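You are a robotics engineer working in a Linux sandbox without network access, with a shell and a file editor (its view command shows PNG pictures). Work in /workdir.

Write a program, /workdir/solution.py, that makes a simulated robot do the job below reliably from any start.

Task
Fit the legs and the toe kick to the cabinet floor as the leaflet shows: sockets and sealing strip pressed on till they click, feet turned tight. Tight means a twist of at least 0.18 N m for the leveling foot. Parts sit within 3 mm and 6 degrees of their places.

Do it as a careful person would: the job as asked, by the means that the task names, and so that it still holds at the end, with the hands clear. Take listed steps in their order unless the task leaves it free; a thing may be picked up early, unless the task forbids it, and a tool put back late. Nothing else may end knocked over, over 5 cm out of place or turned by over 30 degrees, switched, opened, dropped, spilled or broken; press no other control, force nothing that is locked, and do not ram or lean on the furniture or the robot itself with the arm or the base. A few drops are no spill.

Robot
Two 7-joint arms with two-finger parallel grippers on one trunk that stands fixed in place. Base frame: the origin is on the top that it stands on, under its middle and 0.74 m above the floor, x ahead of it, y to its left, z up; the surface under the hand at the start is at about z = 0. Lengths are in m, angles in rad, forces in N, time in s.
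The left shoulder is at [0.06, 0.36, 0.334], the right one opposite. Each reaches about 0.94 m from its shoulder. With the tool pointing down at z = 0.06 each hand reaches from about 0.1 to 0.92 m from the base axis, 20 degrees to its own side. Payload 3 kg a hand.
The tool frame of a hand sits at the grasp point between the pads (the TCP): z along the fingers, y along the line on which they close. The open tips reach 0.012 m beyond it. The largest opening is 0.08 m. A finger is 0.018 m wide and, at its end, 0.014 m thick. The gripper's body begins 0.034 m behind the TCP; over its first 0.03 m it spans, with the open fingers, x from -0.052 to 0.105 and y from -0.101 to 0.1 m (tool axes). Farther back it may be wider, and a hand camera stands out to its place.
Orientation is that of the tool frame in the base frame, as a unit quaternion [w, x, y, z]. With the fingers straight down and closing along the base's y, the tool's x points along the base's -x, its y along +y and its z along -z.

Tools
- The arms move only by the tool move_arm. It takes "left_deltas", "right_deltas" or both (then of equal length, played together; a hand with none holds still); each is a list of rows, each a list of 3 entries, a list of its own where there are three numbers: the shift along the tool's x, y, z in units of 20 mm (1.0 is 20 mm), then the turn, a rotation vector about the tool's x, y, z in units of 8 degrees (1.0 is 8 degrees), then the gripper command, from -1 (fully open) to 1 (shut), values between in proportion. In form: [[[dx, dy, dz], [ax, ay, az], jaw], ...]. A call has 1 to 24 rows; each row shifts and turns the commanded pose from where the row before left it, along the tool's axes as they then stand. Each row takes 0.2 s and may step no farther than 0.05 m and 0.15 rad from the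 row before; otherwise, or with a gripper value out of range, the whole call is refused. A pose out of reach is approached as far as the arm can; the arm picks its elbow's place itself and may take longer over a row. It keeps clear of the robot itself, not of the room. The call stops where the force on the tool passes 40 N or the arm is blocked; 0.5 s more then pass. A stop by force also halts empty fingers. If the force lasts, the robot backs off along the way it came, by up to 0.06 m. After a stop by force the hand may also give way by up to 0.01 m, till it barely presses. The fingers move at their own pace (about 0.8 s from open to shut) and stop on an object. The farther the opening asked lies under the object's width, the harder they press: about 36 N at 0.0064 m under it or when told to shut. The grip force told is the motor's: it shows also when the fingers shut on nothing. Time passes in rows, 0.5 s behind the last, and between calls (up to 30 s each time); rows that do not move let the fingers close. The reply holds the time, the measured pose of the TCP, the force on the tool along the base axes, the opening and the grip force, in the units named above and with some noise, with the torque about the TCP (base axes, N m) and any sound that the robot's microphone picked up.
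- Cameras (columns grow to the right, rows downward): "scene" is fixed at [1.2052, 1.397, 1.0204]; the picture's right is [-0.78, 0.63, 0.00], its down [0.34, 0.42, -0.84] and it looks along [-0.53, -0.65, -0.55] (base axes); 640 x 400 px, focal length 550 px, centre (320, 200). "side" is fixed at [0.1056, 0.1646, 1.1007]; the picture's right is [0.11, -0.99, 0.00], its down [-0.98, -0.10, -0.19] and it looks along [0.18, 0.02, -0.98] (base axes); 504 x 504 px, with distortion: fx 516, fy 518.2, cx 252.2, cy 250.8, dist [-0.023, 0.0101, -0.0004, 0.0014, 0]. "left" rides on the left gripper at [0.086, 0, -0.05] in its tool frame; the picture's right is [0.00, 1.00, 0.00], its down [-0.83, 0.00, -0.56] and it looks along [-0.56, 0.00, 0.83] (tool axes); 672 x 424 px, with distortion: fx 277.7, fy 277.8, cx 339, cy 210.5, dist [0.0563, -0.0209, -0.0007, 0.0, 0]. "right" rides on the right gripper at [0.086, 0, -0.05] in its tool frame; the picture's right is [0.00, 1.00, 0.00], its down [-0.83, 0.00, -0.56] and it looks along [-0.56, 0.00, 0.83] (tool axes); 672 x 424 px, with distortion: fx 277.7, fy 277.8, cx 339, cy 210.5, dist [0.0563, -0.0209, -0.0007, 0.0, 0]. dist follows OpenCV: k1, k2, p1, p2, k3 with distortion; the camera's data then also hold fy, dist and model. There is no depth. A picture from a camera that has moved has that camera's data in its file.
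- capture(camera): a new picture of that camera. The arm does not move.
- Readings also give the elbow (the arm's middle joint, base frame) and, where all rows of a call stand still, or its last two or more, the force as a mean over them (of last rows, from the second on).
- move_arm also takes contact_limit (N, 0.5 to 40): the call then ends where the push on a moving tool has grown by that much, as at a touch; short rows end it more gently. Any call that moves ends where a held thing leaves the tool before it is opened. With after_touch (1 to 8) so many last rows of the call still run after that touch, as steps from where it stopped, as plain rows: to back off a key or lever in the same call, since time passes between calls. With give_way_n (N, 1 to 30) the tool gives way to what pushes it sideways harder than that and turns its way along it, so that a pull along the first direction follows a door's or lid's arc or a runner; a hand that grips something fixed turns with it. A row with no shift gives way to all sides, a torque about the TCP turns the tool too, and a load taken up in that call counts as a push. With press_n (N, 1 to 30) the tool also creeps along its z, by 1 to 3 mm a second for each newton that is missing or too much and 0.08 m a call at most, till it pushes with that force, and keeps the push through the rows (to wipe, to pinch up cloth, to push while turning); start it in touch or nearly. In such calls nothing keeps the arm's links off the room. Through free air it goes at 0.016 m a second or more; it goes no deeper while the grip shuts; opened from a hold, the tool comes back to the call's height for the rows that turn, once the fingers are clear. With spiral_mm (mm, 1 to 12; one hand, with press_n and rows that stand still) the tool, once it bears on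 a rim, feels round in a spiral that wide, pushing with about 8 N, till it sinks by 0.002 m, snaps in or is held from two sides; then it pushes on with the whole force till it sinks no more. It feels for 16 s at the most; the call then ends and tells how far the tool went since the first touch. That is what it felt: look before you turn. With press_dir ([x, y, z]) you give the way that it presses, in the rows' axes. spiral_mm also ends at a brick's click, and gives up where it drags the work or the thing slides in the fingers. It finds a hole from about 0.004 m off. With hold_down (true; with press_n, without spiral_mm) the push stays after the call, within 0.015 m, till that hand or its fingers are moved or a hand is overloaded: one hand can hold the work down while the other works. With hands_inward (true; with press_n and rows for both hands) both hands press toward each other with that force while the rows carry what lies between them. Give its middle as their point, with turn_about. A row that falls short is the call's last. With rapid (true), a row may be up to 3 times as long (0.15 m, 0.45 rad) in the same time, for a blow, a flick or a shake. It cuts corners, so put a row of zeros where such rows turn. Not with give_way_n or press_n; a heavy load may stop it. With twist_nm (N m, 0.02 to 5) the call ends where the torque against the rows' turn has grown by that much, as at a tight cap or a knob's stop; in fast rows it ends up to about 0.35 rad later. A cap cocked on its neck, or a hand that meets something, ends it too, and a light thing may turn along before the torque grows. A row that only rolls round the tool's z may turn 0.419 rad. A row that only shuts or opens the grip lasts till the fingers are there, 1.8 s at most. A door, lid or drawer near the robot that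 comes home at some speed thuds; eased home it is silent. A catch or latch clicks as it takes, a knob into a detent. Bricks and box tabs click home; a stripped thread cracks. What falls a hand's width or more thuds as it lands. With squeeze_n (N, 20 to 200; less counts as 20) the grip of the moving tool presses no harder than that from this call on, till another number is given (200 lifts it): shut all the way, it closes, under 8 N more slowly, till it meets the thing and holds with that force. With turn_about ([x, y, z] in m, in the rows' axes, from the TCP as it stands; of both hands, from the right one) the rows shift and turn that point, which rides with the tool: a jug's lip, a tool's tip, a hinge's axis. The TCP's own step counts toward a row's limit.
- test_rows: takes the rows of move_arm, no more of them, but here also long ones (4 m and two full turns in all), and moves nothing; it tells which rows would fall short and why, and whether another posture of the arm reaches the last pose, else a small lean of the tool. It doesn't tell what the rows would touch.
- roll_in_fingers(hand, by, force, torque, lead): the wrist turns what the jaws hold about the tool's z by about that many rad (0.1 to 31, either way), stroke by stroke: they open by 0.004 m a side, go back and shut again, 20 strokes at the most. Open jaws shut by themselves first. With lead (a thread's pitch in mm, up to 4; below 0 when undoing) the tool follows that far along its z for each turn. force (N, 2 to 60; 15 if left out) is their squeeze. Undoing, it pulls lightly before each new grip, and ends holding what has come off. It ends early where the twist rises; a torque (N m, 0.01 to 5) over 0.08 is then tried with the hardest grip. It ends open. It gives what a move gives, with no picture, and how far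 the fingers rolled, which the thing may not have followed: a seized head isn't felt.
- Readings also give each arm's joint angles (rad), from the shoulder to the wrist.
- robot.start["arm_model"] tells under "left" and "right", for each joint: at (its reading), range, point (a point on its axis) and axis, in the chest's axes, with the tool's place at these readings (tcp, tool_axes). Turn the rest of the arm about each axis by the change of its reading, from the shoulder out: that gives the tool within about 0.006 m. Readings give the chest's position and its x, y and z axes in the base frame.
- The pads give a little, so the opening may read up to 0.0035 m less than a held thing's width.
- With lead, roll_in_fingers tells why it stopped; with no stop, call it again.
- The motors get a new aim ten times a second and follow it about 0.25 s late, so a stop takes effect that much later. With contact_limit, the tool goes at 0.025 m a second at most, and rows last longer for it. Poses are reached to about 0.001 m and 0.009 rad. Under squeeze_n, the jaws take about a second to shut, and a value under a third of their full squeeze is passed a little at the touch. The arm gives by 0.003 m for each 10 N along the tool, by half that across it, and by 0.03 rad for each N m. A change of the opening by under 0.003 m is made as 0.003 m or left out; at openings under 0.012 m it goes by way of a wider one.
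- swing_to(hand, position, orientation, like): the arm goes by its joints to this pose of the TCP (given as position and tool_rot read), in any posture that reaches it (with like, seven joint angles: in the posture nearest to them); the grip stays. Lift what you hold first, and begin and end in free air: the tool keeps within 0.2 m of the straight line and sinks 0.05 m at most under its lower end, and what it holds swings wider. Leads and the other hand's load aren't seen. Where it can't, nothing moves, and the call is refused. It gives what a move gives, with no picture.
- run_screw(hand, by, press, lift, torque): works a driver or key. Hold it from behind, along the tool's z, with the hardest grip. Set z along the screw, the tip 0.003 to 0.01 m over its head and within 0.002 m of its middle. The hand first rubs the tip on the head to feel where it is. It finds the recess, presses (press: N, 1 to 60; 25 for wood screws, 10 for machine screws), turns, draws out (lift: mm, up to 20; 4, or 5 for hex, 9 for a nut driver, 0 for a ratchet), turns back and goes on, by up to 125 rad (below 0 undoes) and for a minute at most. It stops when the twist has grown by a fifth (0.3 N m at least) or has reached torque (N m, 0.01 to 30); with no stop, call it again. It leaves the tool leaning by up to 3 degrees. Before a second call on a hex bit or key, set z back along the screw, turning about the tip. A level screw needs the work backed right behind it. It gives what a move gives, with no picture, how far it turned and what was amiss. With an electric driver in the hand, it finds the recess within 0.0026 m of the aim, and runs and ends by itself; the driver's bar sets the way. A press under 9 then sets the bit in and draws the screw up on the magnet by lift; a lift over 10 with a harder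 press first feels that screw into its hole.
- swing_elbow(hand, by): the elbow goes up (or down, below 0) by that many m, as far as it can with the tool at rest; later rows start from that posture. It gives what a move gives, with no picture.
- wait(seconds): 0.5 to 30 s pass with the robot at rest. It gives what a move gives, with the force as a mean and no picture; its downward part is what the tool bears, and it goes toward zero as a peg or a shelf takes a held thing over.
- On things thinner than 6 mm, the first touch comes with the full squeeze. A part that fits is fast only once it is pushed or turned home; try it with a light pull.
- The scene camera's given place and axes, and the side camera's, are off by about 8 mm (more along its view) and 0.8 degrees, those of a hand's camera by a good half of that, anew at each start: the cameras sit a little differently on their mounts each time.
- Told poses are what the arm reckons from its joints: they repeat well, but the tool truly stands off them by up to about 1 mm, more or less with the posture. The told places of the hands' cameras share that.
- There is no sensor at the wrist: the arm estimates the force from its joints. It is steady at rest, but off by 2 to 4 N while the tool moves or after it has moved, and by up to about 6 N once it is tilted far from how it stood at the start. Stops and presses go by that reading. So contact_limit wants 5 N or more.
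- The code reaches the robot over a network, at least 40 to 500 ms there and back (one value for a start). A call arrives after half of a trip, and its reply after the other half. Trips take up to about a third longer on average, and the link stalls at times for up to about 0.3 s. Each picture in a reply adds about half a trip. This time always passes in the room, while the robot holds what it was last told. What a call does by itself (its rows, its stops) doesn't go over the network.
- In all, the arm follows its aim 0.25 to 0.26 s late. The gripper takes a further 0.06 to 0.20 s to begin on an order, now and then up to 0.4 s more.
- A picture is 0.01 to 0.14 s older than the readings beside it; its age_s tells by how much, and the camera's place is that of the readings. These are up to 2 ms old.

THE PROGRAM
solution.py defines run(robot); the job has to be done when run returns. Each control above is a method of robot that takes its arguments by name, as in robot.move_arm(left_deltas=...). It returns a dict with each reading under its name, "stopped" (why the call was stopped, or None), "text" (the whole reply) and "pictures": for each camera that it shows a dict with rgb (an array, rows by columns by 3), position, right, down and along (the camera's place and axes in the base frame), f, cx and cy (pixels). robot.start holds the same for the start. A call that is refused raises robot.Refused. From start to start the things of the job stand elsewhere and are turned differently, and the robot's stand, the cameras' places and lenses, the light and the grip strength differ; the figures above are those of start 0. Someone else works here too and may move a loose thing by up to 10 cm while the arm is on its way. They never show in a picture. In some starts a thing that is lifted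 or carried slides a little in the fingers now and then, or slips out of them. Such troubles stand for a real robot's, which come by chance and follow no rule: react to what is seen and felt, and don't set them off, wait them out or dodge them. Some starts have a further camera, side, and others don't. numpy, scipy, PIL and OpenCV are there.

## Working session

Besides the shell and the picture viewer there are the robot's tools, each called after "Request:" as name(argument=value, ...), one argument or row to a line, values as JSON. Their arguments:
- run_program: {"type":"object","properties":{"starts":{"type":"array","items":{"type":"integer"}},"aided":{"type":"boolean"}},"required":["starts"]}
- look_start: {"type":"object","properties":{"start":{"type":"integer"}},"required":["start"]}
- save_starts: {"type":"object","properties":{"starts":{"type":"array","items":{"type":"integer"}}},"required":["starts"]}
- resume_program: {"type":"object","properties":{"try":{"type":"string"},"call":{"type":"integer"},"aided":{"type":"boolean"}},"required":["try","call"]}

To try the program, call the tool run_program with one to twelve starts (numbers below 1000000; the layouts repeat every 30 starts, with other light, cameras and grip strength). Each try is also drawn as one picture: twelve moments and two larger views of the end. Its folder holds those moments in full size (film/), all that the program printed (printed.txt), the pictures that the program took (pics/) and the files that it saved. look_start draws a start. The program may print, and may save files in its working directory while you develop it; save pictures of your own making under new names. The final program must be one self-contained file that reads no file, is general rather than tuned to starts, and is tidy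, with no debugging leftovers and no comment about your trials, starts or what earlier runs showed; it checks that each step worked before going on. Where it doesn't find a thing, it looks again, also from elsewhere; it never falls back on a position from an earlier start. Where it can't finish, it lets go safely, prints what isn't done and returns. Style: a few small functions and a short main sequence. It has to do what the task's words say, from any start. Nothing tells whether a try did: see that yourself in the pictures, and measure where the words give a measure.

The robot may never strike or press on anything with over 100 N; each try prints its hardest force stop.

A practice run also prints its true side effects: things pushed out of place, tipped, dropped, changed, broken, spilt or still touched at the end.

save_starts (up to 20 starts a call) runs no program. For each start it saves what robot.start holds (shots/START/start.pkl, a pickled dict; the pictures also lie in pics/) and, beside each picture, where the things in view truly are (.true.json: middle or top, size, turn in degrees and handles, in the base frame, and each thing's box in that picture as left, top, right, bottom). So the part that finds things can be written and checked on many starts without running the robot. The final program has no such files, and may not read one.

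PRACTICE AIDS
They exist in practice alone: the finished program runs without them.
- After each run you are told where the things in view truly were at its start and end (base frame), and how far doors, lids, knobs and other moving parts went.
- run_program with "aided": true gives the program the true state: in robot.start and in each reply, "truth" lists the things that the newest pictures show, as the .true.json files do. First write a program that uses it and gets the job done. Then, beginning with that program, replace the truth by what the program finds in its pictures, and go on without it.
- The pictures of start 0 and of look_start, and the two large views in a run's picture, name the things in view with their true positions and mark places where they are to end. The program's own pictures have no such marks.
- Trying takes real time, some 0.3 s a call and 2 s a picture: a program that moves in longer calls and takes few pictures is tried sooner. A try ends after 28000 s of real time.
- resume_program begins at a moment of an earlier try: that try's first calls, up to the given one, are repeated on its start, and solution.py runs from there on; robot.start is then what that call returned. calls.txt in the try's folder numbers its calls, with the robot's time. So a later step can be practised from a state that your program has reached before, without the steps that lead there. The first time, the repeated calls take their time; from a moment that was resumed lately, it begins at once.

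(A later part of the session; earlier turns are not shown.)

View /workdir/runs/088_start121/film.png

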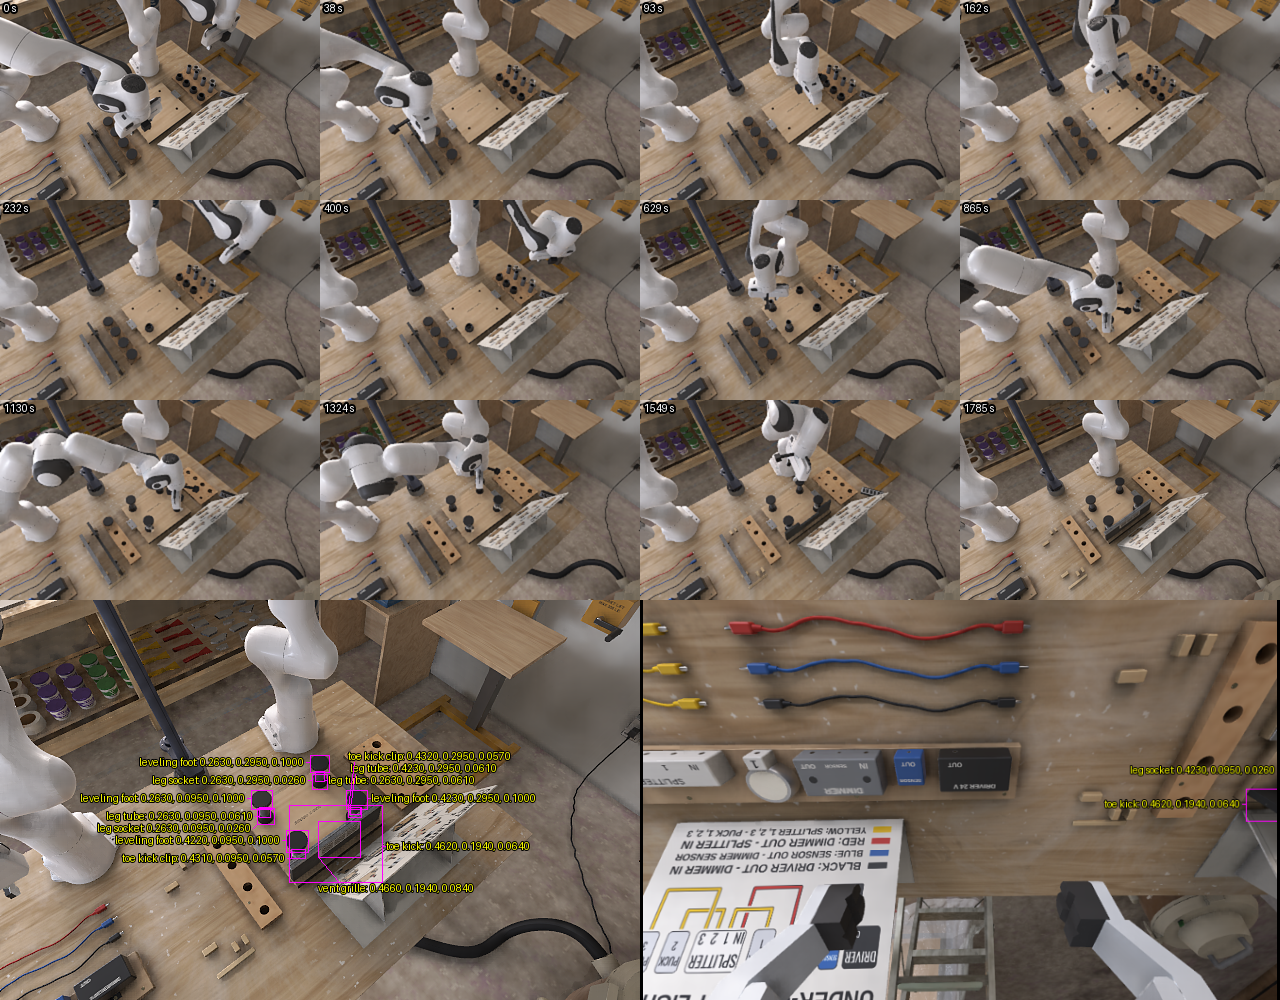

